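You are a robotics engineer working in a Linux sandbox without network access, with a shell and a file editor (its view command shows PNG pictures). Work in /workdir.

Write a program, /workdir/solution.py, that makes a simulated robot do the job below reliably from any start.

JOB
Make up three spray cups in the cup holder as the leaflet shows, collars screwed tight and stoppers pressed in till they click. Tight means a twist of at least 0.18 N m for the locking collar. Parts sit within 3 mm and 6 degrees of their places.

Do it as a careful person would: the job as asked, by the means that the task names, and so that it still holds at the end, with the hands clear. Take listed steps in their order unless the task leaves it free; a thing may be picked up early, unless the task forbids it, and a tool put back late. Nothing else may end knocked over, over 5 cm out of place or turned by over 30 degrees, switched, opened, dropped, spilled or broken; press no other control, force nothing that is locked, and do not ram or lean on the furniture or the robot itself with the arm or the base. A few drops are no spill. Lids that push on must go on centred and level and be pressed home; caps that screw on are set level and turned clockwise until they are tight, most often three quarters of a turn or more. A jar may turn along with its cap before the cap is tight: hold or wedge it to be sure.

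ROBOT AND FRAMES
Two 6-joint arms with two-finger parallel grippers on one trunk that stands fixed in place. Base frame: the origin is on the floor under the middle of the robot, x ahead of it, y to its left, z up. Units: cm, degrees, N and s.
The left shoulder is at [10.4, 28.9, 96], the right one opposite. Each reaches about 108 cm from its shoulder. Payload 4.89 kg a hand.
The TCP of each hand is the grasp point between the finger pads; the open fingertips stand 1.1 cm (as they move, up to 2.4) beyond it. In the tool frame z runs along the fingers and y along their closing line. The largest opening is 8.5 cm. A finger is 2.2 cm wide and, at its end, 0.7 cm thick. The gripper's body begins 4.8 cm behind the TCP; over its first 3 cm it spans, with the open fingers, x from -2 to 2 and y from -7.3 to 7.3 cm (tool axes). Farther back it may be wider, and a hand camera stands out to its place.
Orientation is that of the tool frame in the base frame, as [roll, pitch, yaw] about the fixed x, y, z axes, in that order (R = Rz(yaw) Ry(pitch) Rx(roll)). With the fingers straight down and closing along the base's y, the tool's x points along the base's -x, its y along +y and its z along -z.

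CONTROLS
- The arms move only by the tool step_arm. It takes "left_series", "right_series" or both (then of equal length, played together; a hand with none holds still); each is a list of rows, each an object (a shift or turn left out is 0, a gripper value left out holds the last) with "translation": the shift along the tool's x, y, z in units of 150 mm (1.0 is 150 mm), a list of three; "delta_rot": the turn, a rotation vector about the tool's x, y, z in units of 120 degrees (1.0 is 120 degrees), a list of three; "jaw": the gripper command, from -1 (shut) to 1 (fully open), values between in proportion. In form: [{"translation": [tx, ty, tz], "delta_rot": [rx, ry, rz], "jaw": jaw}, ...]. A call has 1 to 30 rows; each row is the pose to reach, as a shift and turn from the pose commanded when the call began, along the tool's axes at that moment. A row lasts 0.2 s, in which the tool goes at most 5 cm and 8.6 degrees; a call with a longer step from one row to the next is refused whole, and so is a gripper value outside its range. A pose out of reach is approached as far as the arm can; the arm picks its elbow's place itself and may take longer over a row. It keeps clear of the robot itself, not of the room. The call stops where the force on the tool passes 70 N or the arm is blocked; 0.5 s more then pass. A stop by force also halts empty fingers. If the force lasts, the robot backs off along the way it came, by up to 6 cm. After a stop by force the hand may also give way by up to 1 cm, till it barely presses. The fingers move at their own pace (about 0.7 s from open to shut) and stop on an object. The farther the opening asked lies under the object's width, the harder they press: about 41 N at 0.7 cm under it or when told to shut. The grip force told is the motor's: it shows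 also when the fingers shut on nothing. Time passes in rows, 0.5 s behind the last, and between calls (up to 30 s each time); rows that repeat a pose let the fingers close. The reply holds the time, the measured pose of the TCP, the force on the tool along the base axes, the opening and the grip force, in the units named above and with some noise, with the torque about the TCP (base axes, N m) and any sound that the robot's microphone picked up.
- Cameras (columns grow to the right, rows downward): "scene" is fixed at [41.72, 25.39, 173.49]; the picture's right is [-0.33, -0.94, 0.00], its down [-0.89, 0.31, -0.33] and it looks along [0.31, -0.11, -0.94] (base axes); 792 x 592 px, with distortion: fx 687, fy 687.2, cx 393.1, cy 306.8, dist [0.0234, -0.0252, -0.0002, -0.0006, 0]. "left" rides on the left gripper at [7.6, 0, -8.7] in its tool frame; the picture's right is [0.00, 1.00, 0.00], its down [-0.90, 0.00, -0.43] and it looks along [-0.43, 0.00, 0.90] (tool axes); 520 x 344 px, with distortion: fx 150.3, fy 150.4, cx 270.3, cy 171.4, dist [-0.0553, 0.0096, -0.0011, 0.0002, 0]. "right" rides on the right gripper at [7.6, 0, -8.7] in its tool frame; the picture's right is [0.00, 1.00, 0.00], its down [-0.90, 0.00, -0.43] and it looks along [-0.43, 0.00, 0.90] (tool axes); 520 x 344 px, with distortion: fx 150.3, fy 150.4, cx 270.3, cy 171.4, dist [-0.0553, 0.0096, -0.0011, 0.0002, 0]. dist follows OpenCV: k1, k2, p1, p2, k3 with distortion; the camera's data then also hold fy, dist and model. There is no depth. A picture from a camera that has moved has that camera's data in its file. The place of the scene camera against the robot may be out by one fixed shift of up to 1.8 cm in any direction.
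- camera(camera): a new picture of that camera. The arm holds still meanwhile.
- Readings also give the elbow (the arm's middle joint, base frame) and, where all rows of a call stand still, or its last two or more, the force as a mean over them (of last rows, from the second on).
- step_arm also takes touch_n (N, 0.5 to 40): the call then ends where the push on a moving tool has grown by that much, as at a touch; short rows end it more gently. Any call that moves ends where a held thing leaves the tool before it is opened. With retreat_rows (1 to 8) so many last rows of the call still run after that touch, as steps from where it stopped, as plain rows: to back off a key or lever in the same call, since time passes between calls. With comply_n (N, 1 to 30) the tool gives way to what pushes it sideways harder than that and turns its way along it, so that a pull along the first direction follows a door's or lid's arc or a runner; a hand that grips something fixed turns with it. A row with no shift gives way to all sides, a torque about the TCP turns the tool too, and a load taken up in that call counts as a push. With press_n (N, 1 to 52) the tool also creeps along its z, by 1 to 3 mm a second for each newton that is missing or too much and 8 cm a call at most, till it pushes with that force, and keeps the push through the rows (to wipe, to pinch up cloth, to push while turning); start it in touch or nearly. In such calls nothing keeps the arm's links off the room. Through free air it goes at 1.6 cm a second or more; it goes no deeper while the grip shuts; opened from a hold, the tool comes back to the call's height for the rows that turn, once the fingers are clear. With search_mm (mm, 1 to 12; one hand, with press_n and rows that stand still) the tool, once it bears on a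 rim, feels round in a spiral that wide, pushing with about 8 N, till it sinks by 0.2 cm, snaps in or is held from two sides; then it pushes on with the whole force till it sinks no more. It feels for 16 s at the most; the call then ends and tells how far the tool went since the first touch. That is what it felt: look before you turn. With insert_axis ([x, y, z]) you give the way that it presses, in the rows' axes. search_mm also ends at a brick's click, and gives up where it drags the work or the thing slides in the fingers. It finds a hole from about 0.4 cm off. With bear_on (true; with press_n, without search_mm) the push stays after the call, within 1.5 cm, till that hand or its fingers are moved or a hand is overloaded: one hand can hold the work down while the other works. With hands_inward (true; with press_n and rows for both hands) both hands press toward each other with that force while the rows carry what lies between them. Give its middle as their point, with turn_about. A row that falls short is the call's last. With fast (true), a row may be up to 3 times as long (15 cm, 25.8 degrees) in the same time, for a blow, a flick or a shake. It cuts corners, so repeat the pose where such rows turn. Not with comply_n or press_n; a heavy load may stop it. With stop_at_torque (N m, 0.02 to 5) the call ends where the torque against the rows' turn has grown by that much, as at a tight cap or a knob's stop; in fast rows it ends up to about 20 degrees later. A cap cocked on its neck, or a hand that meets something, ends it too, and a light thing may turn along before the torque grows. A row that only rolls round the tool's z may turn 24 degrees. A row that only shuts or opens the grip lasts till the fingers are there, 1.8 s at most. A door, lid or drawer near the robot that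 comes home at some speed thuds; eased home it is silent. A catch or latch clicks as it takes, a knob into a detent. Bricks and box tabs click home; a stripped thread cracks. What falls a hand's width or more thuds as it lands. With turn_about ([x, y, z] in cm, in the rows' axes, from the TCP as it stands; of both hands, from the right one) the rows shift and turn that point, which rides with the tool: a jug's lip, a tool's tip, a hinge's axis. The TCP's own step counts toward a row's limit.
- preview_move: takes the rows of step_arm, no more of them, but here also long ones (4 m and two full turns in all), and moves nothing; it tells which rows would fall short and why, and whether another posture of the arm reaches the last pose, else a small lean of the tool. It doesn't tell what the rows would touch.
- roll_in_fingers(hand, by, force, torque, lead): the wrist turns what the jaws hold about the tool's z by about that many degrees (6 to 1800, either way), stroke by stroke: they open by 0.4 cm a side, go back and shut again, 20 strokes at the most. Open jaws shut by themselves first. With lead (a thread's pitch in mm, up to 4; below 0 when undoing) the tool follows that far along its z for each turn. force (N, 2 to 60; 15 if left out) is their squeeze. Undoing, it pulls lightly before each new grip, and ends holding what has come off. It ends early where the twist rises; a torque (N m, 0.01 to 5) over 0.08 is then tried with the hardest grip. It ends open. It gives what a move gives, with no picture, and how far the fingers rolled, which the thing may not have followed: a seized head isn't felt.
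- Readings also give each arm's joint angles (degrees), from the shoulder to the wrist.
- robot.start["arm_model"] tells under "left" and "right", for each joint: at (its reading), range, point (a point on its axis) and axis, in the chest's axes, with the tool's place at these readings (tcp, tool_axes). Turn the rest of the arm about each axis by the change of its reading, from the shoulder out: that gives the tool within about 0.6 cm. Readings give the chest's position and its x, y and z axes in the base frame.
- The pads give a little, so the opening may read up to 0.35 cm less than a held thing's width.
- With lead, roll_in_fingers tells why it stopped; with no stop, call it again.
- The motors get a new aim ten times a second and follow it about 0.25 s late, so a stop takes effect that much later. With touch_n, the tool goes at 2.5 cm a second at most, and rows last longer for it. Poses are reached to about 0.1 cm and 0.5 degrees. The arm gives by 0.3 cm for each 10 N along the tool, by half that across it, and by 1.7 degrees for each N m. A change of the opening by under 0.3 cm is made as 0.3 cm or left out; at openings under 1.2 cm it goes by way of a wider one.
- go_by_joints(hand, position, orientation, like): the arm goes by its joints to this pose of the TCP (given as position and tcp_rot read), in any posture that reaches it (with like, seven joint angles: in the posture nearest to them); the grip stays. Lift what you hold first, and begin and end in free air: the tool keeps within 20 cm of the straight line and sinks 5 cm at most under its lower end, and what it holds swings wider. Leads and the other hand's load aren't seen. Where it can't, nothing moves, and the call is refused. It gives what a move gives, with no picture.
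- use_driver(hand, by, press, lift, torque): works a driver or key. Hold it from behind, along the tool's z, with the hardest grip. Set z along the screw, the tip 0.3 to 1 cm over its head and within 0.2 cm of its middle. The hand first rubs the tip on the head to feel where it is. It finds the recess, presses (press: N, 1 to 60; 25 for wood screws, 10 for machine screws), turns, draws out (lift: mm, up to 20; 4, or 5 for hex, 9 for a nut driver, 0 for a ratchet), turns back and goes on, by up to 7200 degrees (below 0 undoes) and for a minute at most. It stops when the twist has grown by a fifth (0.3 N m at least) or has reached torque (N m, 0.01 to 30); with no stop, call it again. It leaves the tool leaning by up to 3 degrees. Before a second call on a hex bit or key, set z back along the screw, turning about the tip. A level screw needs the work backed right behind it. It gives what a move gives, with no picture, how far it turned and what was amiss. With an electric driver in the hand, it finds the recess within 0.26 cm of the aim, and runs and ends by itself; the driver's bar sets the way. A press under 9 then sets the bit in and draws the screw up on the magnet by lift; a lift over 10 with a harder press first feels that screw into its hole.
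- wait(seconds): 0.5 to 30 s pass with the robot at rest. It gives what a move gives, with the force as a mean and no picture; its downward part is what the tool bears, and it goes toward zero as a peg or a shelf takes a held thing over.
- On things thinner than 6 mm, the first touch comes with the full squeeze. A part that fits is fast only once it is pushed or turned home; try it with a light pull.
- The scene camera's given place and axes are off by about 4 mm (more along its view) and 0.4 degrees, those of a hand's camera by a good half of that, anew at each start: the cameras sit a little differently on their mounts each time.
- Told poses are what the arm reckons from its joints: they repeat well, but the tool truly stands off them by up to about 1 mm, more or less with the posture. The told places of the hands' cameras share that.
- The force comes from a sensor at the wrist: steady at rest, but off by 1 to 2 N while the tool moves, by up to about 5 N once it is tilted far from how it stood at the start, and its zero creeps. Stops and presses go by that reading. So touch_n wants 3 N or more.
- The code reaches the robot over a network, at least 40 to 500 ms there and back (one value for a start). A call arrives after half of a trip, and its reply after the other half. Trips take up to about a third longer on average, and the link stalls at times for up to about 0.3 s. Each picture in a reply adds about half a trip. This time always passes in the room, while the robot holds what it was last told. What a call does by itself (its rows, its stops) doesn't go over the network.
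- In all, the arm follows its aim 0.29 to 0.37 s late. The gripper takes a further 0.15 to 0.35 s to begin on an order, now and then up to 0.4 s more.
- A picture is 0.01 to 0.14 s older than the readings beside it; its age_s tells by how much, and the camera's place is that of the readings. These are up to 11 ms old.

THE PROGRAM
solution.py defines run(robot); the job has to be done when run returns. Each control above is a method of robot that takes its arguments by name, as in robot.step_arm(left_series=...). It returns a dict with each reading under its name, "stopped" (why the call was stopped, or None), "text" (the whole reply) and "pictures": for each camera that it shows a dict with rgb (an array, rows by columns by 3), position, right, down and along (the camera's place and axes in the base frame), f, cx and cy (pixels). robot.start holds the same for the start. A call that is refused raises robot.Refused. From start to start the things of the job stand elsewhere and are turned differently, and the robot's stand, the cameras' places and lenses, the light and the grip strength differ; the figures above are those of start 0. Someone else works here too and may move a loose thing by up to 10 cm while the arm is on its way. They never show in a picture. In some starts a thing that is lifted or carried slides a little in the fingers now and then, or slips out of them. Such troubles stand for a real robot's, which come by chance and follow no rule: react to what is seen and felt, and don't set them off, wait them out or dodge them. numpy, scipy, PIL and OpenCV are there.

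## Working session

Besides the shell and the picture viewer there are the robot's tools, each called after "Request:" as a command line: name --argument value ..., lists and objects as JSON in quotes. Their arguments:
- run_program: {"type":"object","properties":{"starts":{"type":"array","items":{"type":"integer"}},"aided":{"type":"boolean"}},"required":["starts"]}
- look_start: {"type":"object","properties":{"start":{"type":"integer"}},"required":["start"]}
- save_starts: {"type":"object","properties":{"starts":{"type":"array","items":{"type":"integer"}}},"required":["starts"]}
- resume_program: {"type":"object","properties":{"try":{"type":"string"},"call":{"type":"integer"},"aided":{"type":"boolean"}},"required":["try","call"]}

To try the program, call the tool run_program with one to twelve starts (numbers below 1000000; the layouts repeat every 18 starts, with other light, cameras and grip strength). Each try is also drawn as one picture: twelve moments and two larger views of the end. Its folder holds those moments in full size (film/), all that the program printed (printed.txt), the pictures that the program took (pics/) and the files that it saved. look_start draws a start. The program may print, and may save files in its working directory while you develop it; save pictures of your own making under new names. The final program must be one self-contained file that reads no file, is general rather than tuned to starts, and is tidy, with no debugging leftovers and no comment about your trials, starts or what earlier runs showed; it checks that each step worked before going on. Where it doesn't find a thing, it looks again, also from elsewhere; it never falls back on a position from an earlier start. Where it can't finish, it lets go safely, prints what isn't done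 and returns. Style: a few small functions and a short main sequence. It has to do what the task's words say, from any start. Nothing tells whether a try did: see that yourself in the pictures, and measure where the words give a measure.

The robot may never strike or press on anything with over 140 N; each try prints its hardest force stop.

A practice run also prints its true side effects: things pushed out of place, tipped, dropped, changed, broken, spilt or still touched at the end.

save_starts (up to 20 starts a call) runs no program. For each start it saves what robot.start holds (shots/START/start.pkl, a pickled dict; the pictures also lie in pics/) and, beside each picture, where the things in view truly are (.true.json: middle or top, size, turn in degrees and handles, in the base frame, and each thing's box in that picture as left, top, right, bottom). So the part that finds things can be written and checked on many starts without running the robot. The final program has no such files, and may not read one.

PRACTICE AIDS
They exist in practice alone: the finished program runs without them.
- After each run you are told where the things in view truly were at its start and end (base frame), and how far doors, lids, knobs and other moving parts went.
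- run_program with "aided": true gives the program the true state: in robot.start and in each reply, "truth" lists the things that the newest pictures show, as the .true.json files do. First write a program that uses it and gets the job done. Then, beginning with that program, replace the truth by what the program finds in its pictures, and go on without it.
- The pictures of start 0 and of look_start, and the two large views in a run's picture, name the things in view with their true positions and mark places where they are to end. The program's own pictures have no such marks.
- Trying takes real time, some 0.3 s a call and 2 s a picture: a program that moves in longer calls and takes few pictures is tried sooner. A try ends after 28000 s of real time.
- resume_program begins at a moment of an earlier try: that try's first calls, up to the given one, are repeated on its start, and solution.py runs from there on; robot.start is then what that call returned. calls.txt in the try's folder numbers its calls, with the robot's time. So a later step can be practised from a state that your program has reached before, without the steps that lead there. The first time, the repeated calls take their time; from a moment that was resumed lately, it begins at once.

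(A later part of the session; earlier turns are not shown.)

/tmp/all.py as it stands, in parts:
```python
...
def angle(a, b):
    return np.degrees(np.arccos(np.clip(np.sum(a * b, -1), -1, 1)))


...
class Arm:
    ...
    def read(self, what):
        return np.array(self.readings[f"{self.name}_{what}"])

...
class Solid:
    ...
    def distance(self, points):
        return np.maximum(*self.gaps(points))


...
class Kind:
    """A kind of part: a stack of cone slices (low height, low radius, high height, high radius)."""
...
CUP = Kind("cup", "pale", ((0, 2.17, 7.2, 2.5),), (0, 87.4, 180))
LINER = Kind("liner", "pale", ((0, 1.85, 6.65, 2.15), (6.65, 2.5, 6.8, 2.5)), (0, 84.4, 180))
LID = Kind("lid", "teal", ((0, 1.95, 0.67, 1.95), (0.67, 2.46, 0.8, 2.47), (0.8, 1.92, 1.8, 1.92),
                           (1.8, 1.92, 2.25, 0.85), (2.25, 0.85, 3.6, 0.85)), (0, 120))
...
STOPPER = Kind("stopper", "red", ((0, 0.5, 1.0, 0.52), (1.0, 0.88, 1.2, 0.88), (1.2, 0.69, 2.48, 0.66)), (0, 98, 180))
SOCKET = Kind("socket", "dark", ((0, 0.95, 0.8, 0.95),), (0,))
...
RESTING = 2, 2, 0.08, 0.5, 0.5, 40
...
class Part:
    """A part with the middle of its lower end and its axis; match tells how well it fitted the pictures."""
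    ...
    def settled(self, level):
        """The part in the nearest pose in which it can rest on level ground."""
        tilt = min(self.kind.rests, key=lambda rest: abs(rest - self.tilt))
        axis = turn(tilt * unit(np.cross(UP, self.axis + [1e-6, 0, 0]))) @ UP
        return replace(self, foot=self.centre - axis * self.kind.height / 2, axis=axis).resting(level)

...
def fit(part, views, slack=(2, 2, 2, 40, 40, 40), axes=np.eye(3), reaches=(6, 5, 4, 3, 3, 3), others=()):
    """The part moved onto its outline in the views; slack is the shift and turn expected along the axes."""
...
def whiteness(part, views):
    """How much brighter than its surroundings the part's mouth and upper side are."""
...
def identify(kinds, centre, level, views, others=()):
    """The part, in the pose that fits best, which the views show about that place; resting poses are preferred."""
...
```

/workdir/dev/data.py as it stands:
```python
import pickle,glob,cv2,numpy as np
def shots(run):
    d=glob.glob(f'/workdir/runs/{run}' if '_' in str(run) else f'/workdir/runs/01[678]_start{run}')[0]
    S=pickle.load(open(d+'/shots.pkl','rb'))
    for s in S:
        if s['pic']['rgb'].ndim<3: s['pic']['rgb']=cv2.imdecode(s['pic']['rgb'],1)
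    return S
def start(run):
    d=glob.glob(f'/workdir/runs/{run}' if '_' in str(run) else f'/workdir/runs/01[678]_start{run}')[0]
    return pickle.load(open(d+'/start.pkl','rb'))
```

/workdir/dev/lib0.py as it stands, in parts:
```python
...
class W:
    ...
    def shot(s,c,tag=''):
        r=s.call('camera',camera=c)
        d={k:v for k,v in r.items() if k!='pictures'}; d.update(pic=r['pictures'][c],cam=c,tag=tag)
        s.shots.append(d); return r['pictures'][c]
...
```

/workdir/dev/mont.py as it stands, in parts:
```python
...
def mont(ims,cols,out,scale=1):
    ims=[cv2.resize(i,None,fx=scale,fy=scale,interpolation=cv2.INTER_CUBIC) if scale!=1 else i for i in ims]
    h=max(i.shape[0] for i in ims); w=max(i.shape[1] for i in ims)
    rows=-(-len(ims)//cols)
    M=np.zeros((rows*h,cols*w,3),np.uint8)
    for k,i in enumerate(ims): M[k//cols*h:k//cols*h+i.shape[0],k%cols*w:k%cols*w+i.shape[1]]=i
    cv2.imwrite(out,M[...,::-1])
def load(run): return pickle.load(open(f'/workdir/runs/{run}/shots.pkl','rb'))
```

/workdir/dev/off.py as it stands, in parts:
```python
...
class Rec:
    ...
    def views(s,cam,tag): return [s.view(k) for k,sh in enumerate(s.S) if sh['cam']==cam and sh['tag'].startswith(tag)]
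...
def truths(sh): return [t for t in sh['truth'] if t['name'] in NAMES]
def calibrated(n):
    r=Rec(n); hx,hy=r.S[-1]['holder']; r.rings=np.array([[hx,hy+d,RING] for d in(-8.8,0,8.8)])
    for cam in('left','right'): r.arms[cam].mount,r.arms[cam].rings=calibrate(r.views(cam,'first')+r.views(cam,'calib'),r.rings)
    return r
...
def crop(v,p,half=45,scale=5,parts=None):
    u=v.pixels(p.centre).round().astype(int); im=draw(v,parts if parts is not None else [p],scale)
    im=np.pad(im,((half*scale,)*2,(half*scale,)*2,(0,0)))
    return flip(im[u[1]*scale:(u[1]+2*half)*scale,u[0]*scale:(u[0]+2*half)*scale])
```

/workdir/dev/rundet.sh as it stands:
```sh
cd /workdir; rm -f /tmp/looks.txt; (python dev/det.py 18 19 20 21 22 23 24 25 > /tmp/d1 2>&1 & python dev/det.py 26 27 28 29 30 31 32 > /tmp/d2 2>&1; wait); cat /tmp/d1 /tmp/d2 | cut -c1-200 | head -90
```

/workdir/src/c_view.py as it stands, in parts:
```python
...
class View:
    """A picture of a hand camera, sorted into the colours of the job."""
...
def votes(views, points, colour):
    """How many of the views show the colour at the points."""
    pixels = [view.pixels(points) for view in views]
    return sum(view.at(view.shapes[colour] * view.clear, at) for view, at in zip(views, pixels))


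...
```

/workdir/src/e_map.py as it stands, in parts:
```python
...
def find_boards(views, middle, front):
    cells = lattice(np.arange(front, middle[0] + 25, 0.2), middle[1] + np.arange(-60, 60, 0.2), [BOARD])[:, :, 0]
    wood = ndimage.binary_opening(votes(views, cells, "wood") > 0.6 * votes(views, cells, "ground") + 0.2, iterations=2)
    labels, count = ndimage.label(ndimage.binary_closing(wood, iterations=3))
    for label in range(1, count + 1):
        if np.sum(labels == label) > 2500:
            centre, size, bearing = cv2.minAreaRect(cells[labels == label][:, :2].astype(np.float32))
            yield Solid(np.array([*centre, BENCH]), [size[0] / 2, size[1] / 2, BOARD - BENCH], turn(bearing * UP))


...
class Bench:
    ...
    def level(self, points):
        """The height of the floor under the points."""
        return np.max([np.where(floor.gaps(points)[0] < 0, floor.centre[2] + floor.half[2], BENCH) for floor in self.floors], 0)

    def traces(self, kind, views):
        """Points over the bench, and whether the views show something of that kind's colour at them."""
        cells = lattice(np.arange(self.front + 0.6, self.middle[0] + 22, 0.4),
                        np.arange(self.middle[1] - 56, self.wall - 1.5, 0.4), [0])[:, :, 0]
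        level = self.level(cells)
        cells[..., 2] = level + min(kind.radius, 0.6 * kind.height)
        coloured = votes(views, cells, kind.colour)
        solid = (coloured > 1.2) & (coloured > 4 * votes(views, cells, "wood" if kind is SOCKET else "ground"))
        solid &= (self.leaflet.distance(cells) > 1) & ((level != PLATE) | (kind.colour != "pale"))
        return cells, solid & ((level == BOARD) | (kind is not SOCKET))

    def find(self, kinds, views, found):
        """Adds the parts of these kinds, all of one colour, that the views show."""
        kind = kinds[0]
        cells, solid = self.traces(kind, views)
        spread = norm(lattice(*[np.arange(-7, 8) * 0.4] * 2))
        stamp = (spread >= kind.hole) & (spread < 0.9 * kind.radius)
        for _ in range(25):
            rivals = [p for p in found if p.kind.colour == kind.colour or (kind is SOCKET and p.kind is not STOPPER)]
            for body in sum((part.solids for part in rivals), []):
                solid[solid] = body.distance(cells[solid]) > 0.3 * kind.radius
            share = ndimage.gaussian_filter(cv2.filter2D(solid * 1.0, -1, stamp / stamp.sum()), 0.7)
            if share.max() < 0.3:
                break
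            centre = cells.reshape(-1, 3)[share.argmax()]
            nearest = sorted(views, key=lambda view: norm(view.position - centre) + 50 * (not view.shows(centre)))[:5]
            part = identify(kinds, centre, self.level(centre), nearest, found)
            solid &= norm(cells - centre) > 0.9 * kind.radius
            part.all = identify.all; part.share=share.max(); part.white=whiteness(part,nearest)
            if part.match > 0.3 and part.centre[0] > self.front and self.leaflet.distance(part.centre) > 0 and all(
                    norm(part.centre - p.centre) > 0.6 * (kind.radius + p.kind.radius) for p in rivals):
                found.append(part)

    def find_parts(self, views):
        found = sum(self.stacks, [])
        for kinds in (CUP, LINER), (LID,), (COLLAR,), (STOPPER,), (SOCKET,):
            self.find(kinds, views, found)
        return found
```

```bash
cd /workdir; python - <<'E'
s=open('src/e_map.py').read()
s=s.replace('''    labels, count = ndimage.label(ndimage.binary_closing(wood, iterations=3))
    for label in range(1, count + 1):
        if np.sum(labels == label) > 2500:
            centre, size, bearing = cv2.minAreaRect(cells[labels == label][:, :2].astype(np.float32))''','''    labels, count = ndimage.label(ndimage.binary_dilation(wood, iterations=12))
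    for label in range(1, count + 1):
        if np.sum(wood & (labels == label)) > 2500:
            centre, size, bearing = cv2.minAreaRect(cells[wood & (labels == label)][:, :2].astype(np.float32))''')
s=s.replace('''(coloured > 4 * votes(views, cells, "wood" if kind is SOCKET else "ground"))''','''(coloured > (4 if kind.colour == "pale" else 2) * bare)''')
s=s.replace('''        coloured = votes(views, cells, kind.colour)
''','''        coloured, bare = (votes(views, cells, colour) for colour in (kind.colour, "wood" if kind is SOCKET else "ground"))
''')
s=s.replace('''            part = identify(kinds, centre, self.level(centre), nearest, found)
''','''            part = identify(kinds, centre, self.level(centre), nearest, found)
            if kind is CUP:
                part = identify([LINER if whiteness(part, nearest) > 0.25 else CUP], part.centre, self.level(centre), nearest, found)
''').replace('self.leaflet.distance(part.centre) > 0 and','self.leaflet.distance(part.centre) > 0.7 * kind.radius and').replace('part.match > 0.3 and','part.match > 0.36 and')
s=s.replace('for kinds in (CUP, LINER), (LID,)','for kinds in (CUP,), (LID,)')
open('src/e_map.py','w').write(s)
E
sed -i 's/NAMES\[t\[.name.\]\].colour!=p.kind.colour/NAMES[t["name"]] is not p.kind/' dev/det.py
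export OMP_NUM_THREADS=1; sh dev/rundet.sh | cut -c1-150 | sed 's/sock.*//'
cat > /tmp/t.py <<'E'
exec(open('/workdir/dev/off.py').read())
ims=[]
for n in range(18,33):
    r=calibrated(n); cl=r.views('right','close'); sv=r.views('right','survey')
    for t in truths(sv[0].shot):
        if t['name']!='spout stopper' or t['tilt']<1: continue
        c=[v for v in cl if v.shot['tag']=='close '+str(t['centre'])]
        if not c: continue
        ce=np.array(t['centre']); lv=74 if ce[2]<75.5 else 75.2
        p=identify([STOPPER],ce,lv,c); q=fit(Part(STOPPER,p.foot+p.axis*2.48,-p.axis).settled(lv),c,RESTING); s=identify([STOPPER],ce,lv,sv)
        print(n,t['tilt'],'e',(p.centre-ce).round(2),round(p.tilt),round(p.match,2),'flip',round(q.match,2),'free',round(identify.all[1].tilt),'survey',round(s.match,2),round(angle(s.axis,p.axis)))
        ims.append(crop(c[0],p,18,5))
mont(ims,6,'/workdir/pics/a.png')
E
python /tmp/t.py
```

```text
18 leaf 12.7 [-24.4  17.6] boards [[24.8, 21.6], [23.8, 16.6]] t 0.5 11.2 
19 leaf 13.0 [-23.6  18.4] boards [[24.8, 21.4], [24.0, 16.8]] t 0.4 13.0 
20 leaf 10.5 [-25.8  16.2] boards [[24.8, 21.0], [16.6, 24.4]] t 0.3 10.9 
21 leaf 12.4 [-18.   23.8] boards [[21.4, 24.8], [24.0, 16.7]] t 0.4 10.5 
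22 leaf 12.3 [-15.2  27. ] boards [[21.3, 24.8], [24.4, 16.4]] t 0.3 19.5 
23 leaf 11.8 [-25.  17.] boards [[24.8, 21.4], [23.4, 16.7]] t 0.3 10.9 
24 leaf 12.3 [-16.6  25.6] boards [[21.6, 25.5], [16.6, 23.6]] t 0.3 11.3 
    FALSE lid [ 63.3 -35.8  76.5] 33 0.82 0.91
25 leaf 12.1 [-20.2  21.8] boards [[24.6, 21.0], [23.9, 16.8]] t 0.4 11.5 
26 leaf 12.0 [-20.4  21.8] boards [[25.0, 21.2], [24.0, 16.8]] t 0.5 11.4 
27 leaf 12.5 [-17.6  24.6] boards [[25.2, 21.6], [24.0, 16.6]] t 0.5 11.1 
28 leaf 11.5 [-19.8  22.2] boards [[25.0, 21.2], [23.6, 16.7]] t 0.4 12.0 
29 leaf 12.7 [-25.4  16.2] boards [[25.2, 21.4], [16.6, 23.7]] t 0.4 11.6 
30 leaf 13.3 [-21.8  20.2] boards [[25.4, 21.6], [17.0, 24.4]] t 0.4 11.6 
    low liner [93.4 31.4 76.2] 85 0.45 0.97 | cup liner [93.4, 31.4, 76.1] 84 [('l', 85, 0.45), ('l', 86, 0.46)]
31 leaf 13.0 [-21.6  20.4] boards [[21.4, 25.2], [16.9, 24.1]] t 0.4 10.8 
32 leaf 12.2 [-21.6  20.4] boards [[24.9, 21.6], [23.8, 16.6]] t 0.4 11.7 
18 99 e [ 0.01  0.16 -0.06] 98 0.58 flip 0.49 free 79 survey 0.64 162
19 99 e [-0.12  0.03 -0.04] 98 0.6 flip 0.48 free 76 survey 0.61 0
19 99 e [ 0.08 -0.02 -0.06] 98 0.71 flip 0.47 free 117 survey 0.62 0
20 99 e [ 0.14 -0.02 -0.05] 98 0.65 flip 0.45 free 105 survey 0.68 161
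21 99 e [ 0.15 -0.14 -0.04] 98 0.57 flip 0.51 free 113 survey 0.64 160
22 99 e [ 0.03 -0.1  -0.05] 98 0.61 flip 0.53 free 74 survey 0.64 163
22 99 e [-0.03 -0.09 -0.04] 98 0.61 flip 0.46 free 108 survey 0.62 2
23 99 e [ 0.06 -0.13 -0.06] 98 0.71 flip 0.48 free 114 survey 0.65 0
23 99 e [ 0.11  0.02 -0.06] 98 0.65 flip 0.53 free 107 survey 0.65 163
24 99 e [ 0.01  0.04 -0.05] 98 0.66 flip 0.48 free 81 survey 0.63 162
24 99 e [ 0.01 -0.06 -0.05] 98 0.69 flip 0.53 free 78 survey 0.64 164
24 99 e [ 0.04 -0.04 -0.05] 98 0.81 flip 0.51 free 110 survey 0.69 2
25 99 e [ 0.16 -0.14 -0.05] 98 0.64 flip 0.52 free 80 survey 0.62 164
25 99 e [ 0.15 -0.13 -0.05] 98 0.7 flip 0.45 free 112 survey 0.69 1
25 99 e [ 0.21 -0.11 -0.04] 98 0.57 flip 0.5 free 115 survey 0.59 160
26 99 e [ 0.15 -0.1  -0.06] 98 0.7 flip 0.48 free 109 survey 0.7 0
28 93 e [ 0.15 -0.12 -0.06] 98 0.7 flip 0.49 free 109 survey 0.71 2
28 180 e [ 0.04 -0.02  0.03] 180 0.77 flip 0.62 free 155 survey 0.66 0
29 99 e [ 0.01 -0.04 -0.06] 98 0.71 flip 0.56 free 84 survey 0.62 1
29 99 e [ 0.01 -0.05 -0.06] 98 0.67 flip 0.57 free 83 survey 0.59 164
30 99 e [-0.01 -0.01  0.33] 180 0.82 flip 0.7 free 67 survey 0.66 82
31 99 e [ 0.25 -0.19 -0.05] 98 0.73 flip 0.44 free 41 survey 0.66 2
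32 99 e [-0.1  -0.12 -0.05] 98 0.71 flip 0.48 free 117 survey 0.65 1
32 99 e [-0.07 -0.08 -0.05] 98 0.69 flip 0.49 free 78 survey 0.63 163
```

View /workdir/pics/a.png

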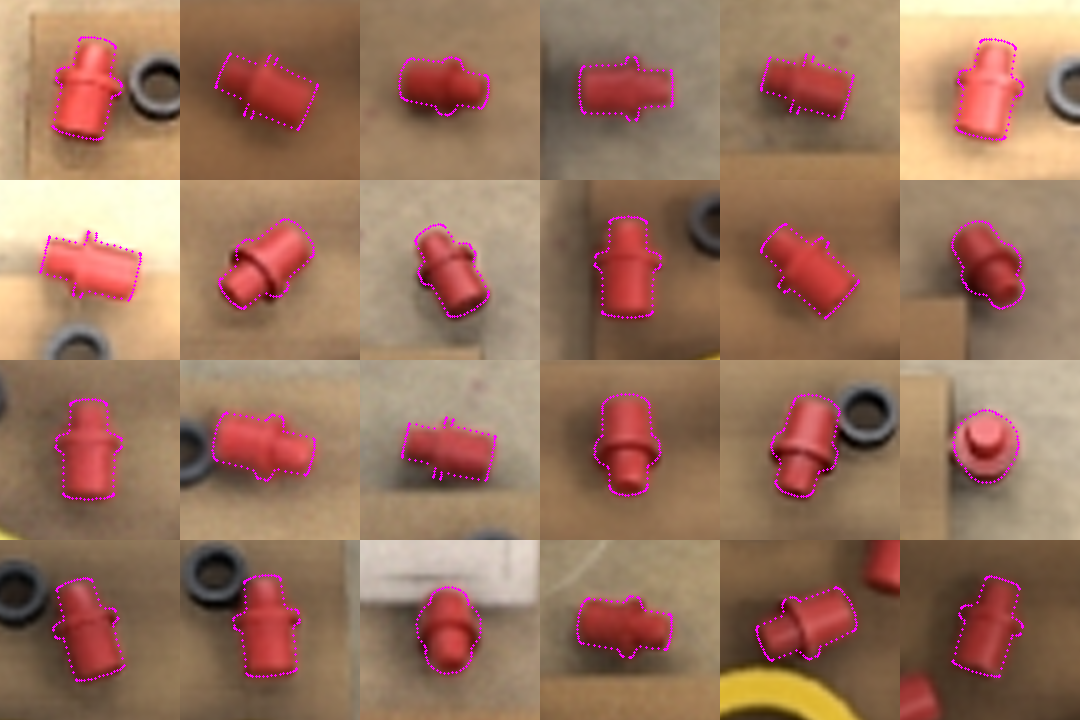

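```bash
cd /workdir; cat > /tmp/prep.py <<'E'
exec(open('/workdir/dev/off.py').read())
import pickle
D=[]
for n in range(18,33):
    r=calibrated(n); cl=r.views('right','close'); sv=r.views('right','survey')
    for t in truths(sv[0].shot):
        if t['name']!='spout stopper': continue
        c=[v for v in cl if v.shot['tag']=='close '+str(t['centre'])]
        if not c: continue
        def slim(v):
            w=View.__new__(View); w.__dict__.update(lens={**v.lens,'rgb':v.lens['rgb'][...,0]},position=v.position,axes=v.axes,clear=v.clear,shapes={'red':v.shapes['red'].astype(np.float32)},contrasts={'red':v.contrasts['red']}); return w.__dict__
        D.append((n,t,[slim(v) for v in c],[slim(v) for v in sv],(r.arms['right'].rings-r.rings).mean(0)))
pickle.dump(D,open('/tmp/stop.pkl','wb'))
E
python /tmp/prep.py; cat > /tmp/t.py <<'E'
exec(open('/workdir/dev/off.py').read())
import pickle
D=pickle.load(open('/tmp/stop.pkl','rb'))
def mk(d): w=View.__new__(View); w.__dict__.update(d); return w
models={'old':STOPPER.slices,
 'a':((0,.5,.8,.53),(.8,.53,1.05,.85),(1.05,.85,1.15,.85),(1.15,.85,1.4,.69),(1.4,.69,2.48,.67)),
 'b':((0,.47,.8,.53),(.8,.53,1.08,.84),(1.08,.84,1.45,.68),(1.45,.68,2.45,.66)),
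 'c':((0,.35,.12,.5),(.12,.5,.8,.53),(.8,.53,1.08,.85),(1.08,.85,1.4,.69),(1.4,.69,2.36,.68),(2.36,.68,2.48,.55))}
for name,sl in models.items():
    STOPPER=Kind("stopper","red",sl,(0,98,180)); R=[]
    for n,t,c,sv,off in D:
        if not 90<t['tilt']<100 or n==30: continue
        c=[mk(d) for d in c]; sv=[mk(d) for d in sv]; ce=np.array(t['centre']); lv=74 if ce[2]<75.5 else 75.2
        p=identify([STOPPER],ce,lv,c); fr=identify.all[1]; fl=Part(STOPPER,p.foot+p.axis*STOPPER.height,-p.axis).settled(lv)
        R.append([p.match,fit(fl,c,RESTING).match,fr.tilt-98,fr.match,fit(p,sv,RESTING).match,fit(fl,sv,RESTING).match,fit(p,sv+c).tilt-98,angle(identify([STOPPER],ce,lv,sv).axis,p.axis)>30])
    R=np.array(R); print(name,'mean',R.mean(0),'sd',R.std(0),'min margin',(R[:,0]-R[:,1]).min().round(2),(R[:,4]-R[:,5]).min().round(2))
E
python /tmp/t.py
```

```text
old mean [  0.67   0.5  -13.84   0.85   0.62   0.6   -1.17   0.5 ] sd [ 0.06  0.03 27.36  0.03  0.04  0.04 15.93  0.5 ] min margin 0.06 -0.14
a mean [ 0.69  0.53 -9.16  0.89  0.66  0.62  1.16  0.14] sd [ 0.05  0.03 25.38  0.02  0.03  0.04 14.82  0.34] min margin 0.08 -0.09
b mean [ 0.71  0.53 -2.52  0.9   0.68  0.62  3.26  0.14] sd [ 0.05  0.04 23.05  0.02  0.03  0.04 15.27  0.34] min margin 0.06 -0.06
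c mean [ 0.78  0.58 -2.11  0.89  0.73  0.67 -0.65  0.14] sd [ 0.04  0.03 15.89  0.02  0.04  0.03 13.18  0.34] min margin 0.1 -0.06
```

```bash
cd /workdir; cat dev/e5.py | head -60; echo ------; cat dev/e6.py | head -50; for r in 012 013; do echo == $r; grep -v '^$' runs/${r}_start0/printed.txt | cut -c1-210 | head -24; done
```

```text
def run(robot):
    rd=dict(robot.start)
    if 'arm_model' not in robot.start: robot.start['arm_model']={'left':{'point':[[6,42,0]]},'right':{'point':[[6,-42,0]]}}
    L,a=Arm(robot,'left',rd),Arm(robot,'right',rd); H=[82.9,0.2]
    print(a.roll(*a.pose),rd['right_joint angles'],L.roll(*L.pose),rd['left_joint angles'])
    def at(z,roll): 
        p=np.array([*H,z]); return p,a.axes_at(p,-UP,roll)
    a.spin(220,press_n=15); trel(H,a,'a')
    a.grip(6.8); a.shift(2.5*UP); a.spin(-310); a.move(at(86,-160),opening=4.1)
    a.move(at(84,-160),pace=.4,touch_n=4)
    a.step([{}]*5,press_n=50)
    for i in range(5):
        a.spin(110 if i==0 else 30,pace=15,press_n=50); trel(H,a,'tips')
    a.shift(4*UP); a.grip(7); a.spin(-230); a.move(at(86,-165)); trel(H,a,'off')
    R=turn([0,0,-10])@turn([0,-58,0])@DOWN; t=R[:,2]; P=np.array([*H,78.7])+heading(-10)*.3-2.2*t
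    L.move(([66,15,95],R),(P-5*t,R),opening=6.2); L.move((P,R),pace=1,touch_n=8); L.grip(0)
    a.move(at(84,-165),pace=1,touch_n=8); a.grip(0); trel(H,a,'both')
    for i in range(12):
        a.step([{'delta_rot':[0,0,(1.5 if i<6 else 3)/120]}]*3); trel(H,a,'held')
------
def run(robot):
    rd=dict(robot.start)
    if 'arm_model' not in robot.start: robot.start['arm_model']={'left':{'point':[[6,42,0]]},'right':{'point':[[6,-42,0]]}}
    L,a=Arm(robot,'left',rd),Arm(robot,'right',rd); H=[82.9,0.2]
    a.grip(7); a.shift(7*UP); L.grip(6.2); L.shift(-6*L.pose[1][:,2]); L.move(([60,35,98],DOWN))
    s=tnear('spout stopper',[88.3,-19.5])['centre']
    a.move(([*s[:2],90],DOWN),([*s[:2],79.1],DOWN),opening=3); a.grip(0); a.shift(13*UP)
    l=tnear('strainer lid',H); H=l['centre'][:2]; print(l)
    a.move(([*H,92],DOWN),([*H,89.6],DOWN)); robot.camera(camera='right')
    for i in range(12):
        a.shift(-.15*UP); s=tnear('spout stopper',H); print(a.read('position'),a.read('contact_force'),s['centre'],s['tilt'],[x for x in rd['text'].split('\n') if not x.startswith(('left','right','chest','clock','stops'))])
        if a.read('contact_force')[2]>25: break
    a.grip(3); a.shift(3*UP); robot.camera(camera='right'); a.grip(0); a.shift(-4*UP,pace=.5,touch_n=4); print(a.read('position'),tnear('spout stopper',H)['centre'])
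    for i in range(5):
        a.shift(-.25*UP); s=tnear('spout stopper',H); print(a.read('position'),a.read('contact_force'),s['centre'],s['tilt'],[x for x in rd['text'].split('\n') if not x.startswith(('left','right','chest','clock','stops'))])
        if a.read('contact_force')[2]>35: break
    a.shift(4*UP); a.shift(4*UP)
== 012
a t 94.1 z 83.9 yaw 50.4 F [-0.2, 0.5, 13.3] Mz 0.04 cup 19.0 0 col 140.0 82.3 rel 239.0  []
 t 99.7 [82.94, 0.16, 85.4] [-179.8, 0.1, -89.6] F [2.9, -0.6, 5.3] M [0.08, -0.05, -0.03] open 4.23 1.4 []
tips t 100.9 [82.95, 0.16, 85.41] [-179.8, 0.1, -89.4] F [0.8, -1.1, 1.3] M [0.12, 0.09, 0.02] open 4.21 0.1 ["stopped in row 3 (right hand): the force on the tool changed by as much as was asked; the commanded
press t 104.0 [83.02, 0.14, 85.35] [-179.6, 0.2, -90.0] F [-5.5, -5.4, 50.7] M [-0.14, 0.61, 0.02] open 4.07 11.5 []
tips t 107.1 z 85.24 yaw -119.7 F [-7.6, -6.3, 49.2] Mz -0.02 cup 30.0 1 col -64.0 82.4 rel 94.0  []
tips t 109.2 z 85.3 yaw -150.0 F [-9.1, -5.7, 50.0] Mz -0.01 cup 30.0 0 col -95.0 82.4 rel 125.0  []
tips t 111.1 z 85.1 yaw -179.9 F [-7.7, -3.8, 51.1] Mz 0.03 cup 30.0 0 col -124.0 82.3 rel 154.0  []
tips t 113.1 z 84.59 yaw 150.3 F [-4.2, -2.6, 39.6] Mz 0.02 cup 30.0 0 col -154.0 82.3 rel 184.0  []
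tips t 115.2 z 85.19 yaw 120.2 F [-7.3, -4.4, 57.1] Mz 0.0 cup 30.0 0 col 176.0 82.3 rel 214.0  []
tips t 117.4 z 85.07 yaw 90.1 F [-5.9, -3.5, 47.8] Mz 0.02 cup 30.0 0 col 146.0 82.3 rel 244.0  []
tips t 118.7 z 85.08 yaw 60.3 F [-6.1, -4.3, 49.4] Mz 0.06 cup 30.0 0 col 116.0 82.2 rel 274.0  []
 t 118.7 [83.01, 0.22, 85.08] [179.7, -0.6, 60.3] F [-6.1, -4.3, 49.4] M [-0.02, 0.42, 0.06] open 4.65 15.6 []
off t 124.2 z 84.38 yaw -5.0 F [-0.7, -1.2, 6.3] Mz -0.01 cup -112.0 7 col 47.0 82.5 rel 201.0  []
held t 134.1 [81.32, 0.47, 79.9] [-179.9, 57.9, 170.1] F [-0.6, 1.6, 0.5] M [-0.09, 0.06, -0.08] open 4.71 40.2 []
both t 137.9 z 85.1 yaw -5.2 F [-1.0, 2.6, 21.7] Mz -0.01 cup -112.0 4 col 48.0 82.4 rel 200.0  []
held t 139.5 z 85.1 yaw -6.0 F [-1.0, 2.2, 21.7] Mz 0.07 cup -112.0 4 col 47.0 82.4 rel 201.0  []
held t 140.8 z 85.1 yaw -7.5 F [-0.4, 2.5, 21.8] Mz 0.1 cup -112.0 4 col 46.0 82.4 rel 202.0  []
held t 142.1 z 85.1 yaw -9.2 F [-0.1, 3.0, 21.6] Mz 0.11 cup -112.0 4 col 44.0 82.4 rel 204.0  []
held t 143.4 z 85.1 yaw -10.6 F [-0.1, 2.5, 22.5] Mz 0.08 cup -112.0 4 col 43.0 82.4 rel 205.0  []
held t 144.8 z 85.1 yaw -12.0 F [0.4, 2.9, 22.0] Mz 0.1 cup -112.0 4 col 41.0 82.4 rel 207.0  []
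held t 146.1 z 85.1 yaw -13.6 F [0.9, 2.2, 21.5] Mz 0.1 cup -112.0 4 col 40.0 82.4 rel 208.0  []
held t 147.4 z 85.1 yaw -16.6 F [2.1, 3.1, 22.5] Mz 0.11 cup -112.0 4 col 37.0 82.4 rel 211.0  []
held t 148.7 z 85.1 yaw -19.6 F [2.1, 3.2, 22.6] Mz 0.12 cup -112.0 4 col 34.0 82.4 rel 214.0  []
held t 150.0 z 85.1 yaw -22.4 F [4.4, 3.2, 21.9] Mz 0.12 cup -112.0 4 col 31.0 82.4 rel 217.0  []
== 013
-69.88379509376202 [19.9, 63.5, 0.0, 36.3, 99.9, 89.7, -69.9] 12.101095509696284 [-12.2, 7.7, 0.0, 103.1, 110.8, 90.0, -12.1]
a t 94.1 z 83.9 yaw 50.4 F [-0.2, 0.5, 13.3] Mz 0.04 o 5.8 cup 19.0 0 col 140.0 82.3 rel 239.0 
tips t 110.2 z 85.08 yaw -110.1 F [-5.0, -2.7, 47.7] Mz -0.01 o 4.23 cup 19.0 0 col 30.0 82.2 rel 349.0 
tips t 111.8 z 85.19 yaw -139.9 F [0.1, -0.7, 4.9] Mz -0.02 o 3.89 cup 19.0 0 col 1.0 82.2 rel 18.0 stopped in row 2 (right hand): the force on the tool passed its limit 
tips t 113.7 z 84.85 yaw -169.8 F [-4.7, -2.9, 21.4] Mz 0.04 o 5.13 cup -2.0 0 col -29.0 82.2 rel 27.0 
tips t 115.4 z 85.11 yaw 160.6 F [-6.0, -5.7, 46.1] Mz 0.22 o 3.96 cup -27.0 0 col -57.0 82.2 rel 30.0 
tips t 118.0 z 85.09 yaw 130.3 F [-6.2, -7.9, 48.9] Mz 0.01 o 4.16 cup -55.0 0 col -86.0 82.2 rel 31.0 
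off t 124.1 z 85.97 yaw 5.0 F [0.2, -0.2, 0.7] Mz 0.02 o 6.99 cup -55.0 0 col -86.0 82.2 rel 31.0 
both t 135.8 z 84.06 yaw 5.0 F [0.5, -0.1, 2.2] Mz 0.05 o 5.8 cup -55.0 0 col -86.0 82.2 rel 31.0 
held t 137.1 z 84.05 yaw 4.0 F [-0.4, -1.0, 3.8] Mz 0.3 o 5.8 cup -55.0 0 col -87.0 82.2 rel 32.0 
held t 138.4 z 84.05 yaw 2.6 F [-1.5, 0.4, 4.0] Mz 0.33 o 5.8 cup -55.0 0 col -88.0 82.2 rel 33.0 
held t 139.8 z 84.05 yaw 1.2 F [-0.7, -0.6, 2.8] Mz 0.43 o 5.8 cup -55.0 0 col -90.0 82.2 rel 35.0 
held t 141.1 z 84.05 yaw -0.2 F [-0.8, -1.4, 3.2] Mz 0.51 o 5.8 cup -56.0 0 col -91.0 82.2 rel 35.0 
held t 142.4 z 84.05 yaw -1.7 F [-0.1, -0.8, 3.4] Mz 0.52 o 5.8 cup -56.0 0 col -92.0 82.2 rel 36.0 
held t 143.7 z 84.05 yaw -2.9 F [-1.3, -0.1, 3.4] Mz 0.65 o 5.8 cup -56.0 0 col -94.0 82.2 rel 38.0 
held t 145.0 z 84.05 yaw -5.7 F [0.2, -0.8, 3.1] Mz 0.8 o 5.8 cup -56.0 0 col -96.0 82.2 rel 40.0 
held t 146.4 z 84.05 yaw -8.9 F [0.1, -0.2, 0.4] Mz 0.69 o 5.8 cup -56.0 0 col -96.0 82.2 rel 40.0 
held t 147.7 z 84.05 yaw -12.3 F [-0.3, 0.5, 0.3] Mz 0.57 o 5.75 cup -56.0 0 col -96.0 82.2 rel 40.0 
held t 149.0 z 84.05 yaw -15.4 F [0.5, -0.5, 0.4] Mz 0.43 o 5.73 cup -56.0 0 col -96.0 82.2 rel 40.0 
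held t 150.3 z 84.05 yaw -17.9 F [0.1, -0.8, 1.5] Mz 0.68 o 5.68 cup -56.0 0 col -97.0 82.2 rel 41.0 
held t 151.7 z 84.05 yaw -20.9 F [-0.7, -0.5, 0.6] Mz 0.68 o 5.68 cup -58.0 0 col -99.0 82.2 rel 41.0 
```

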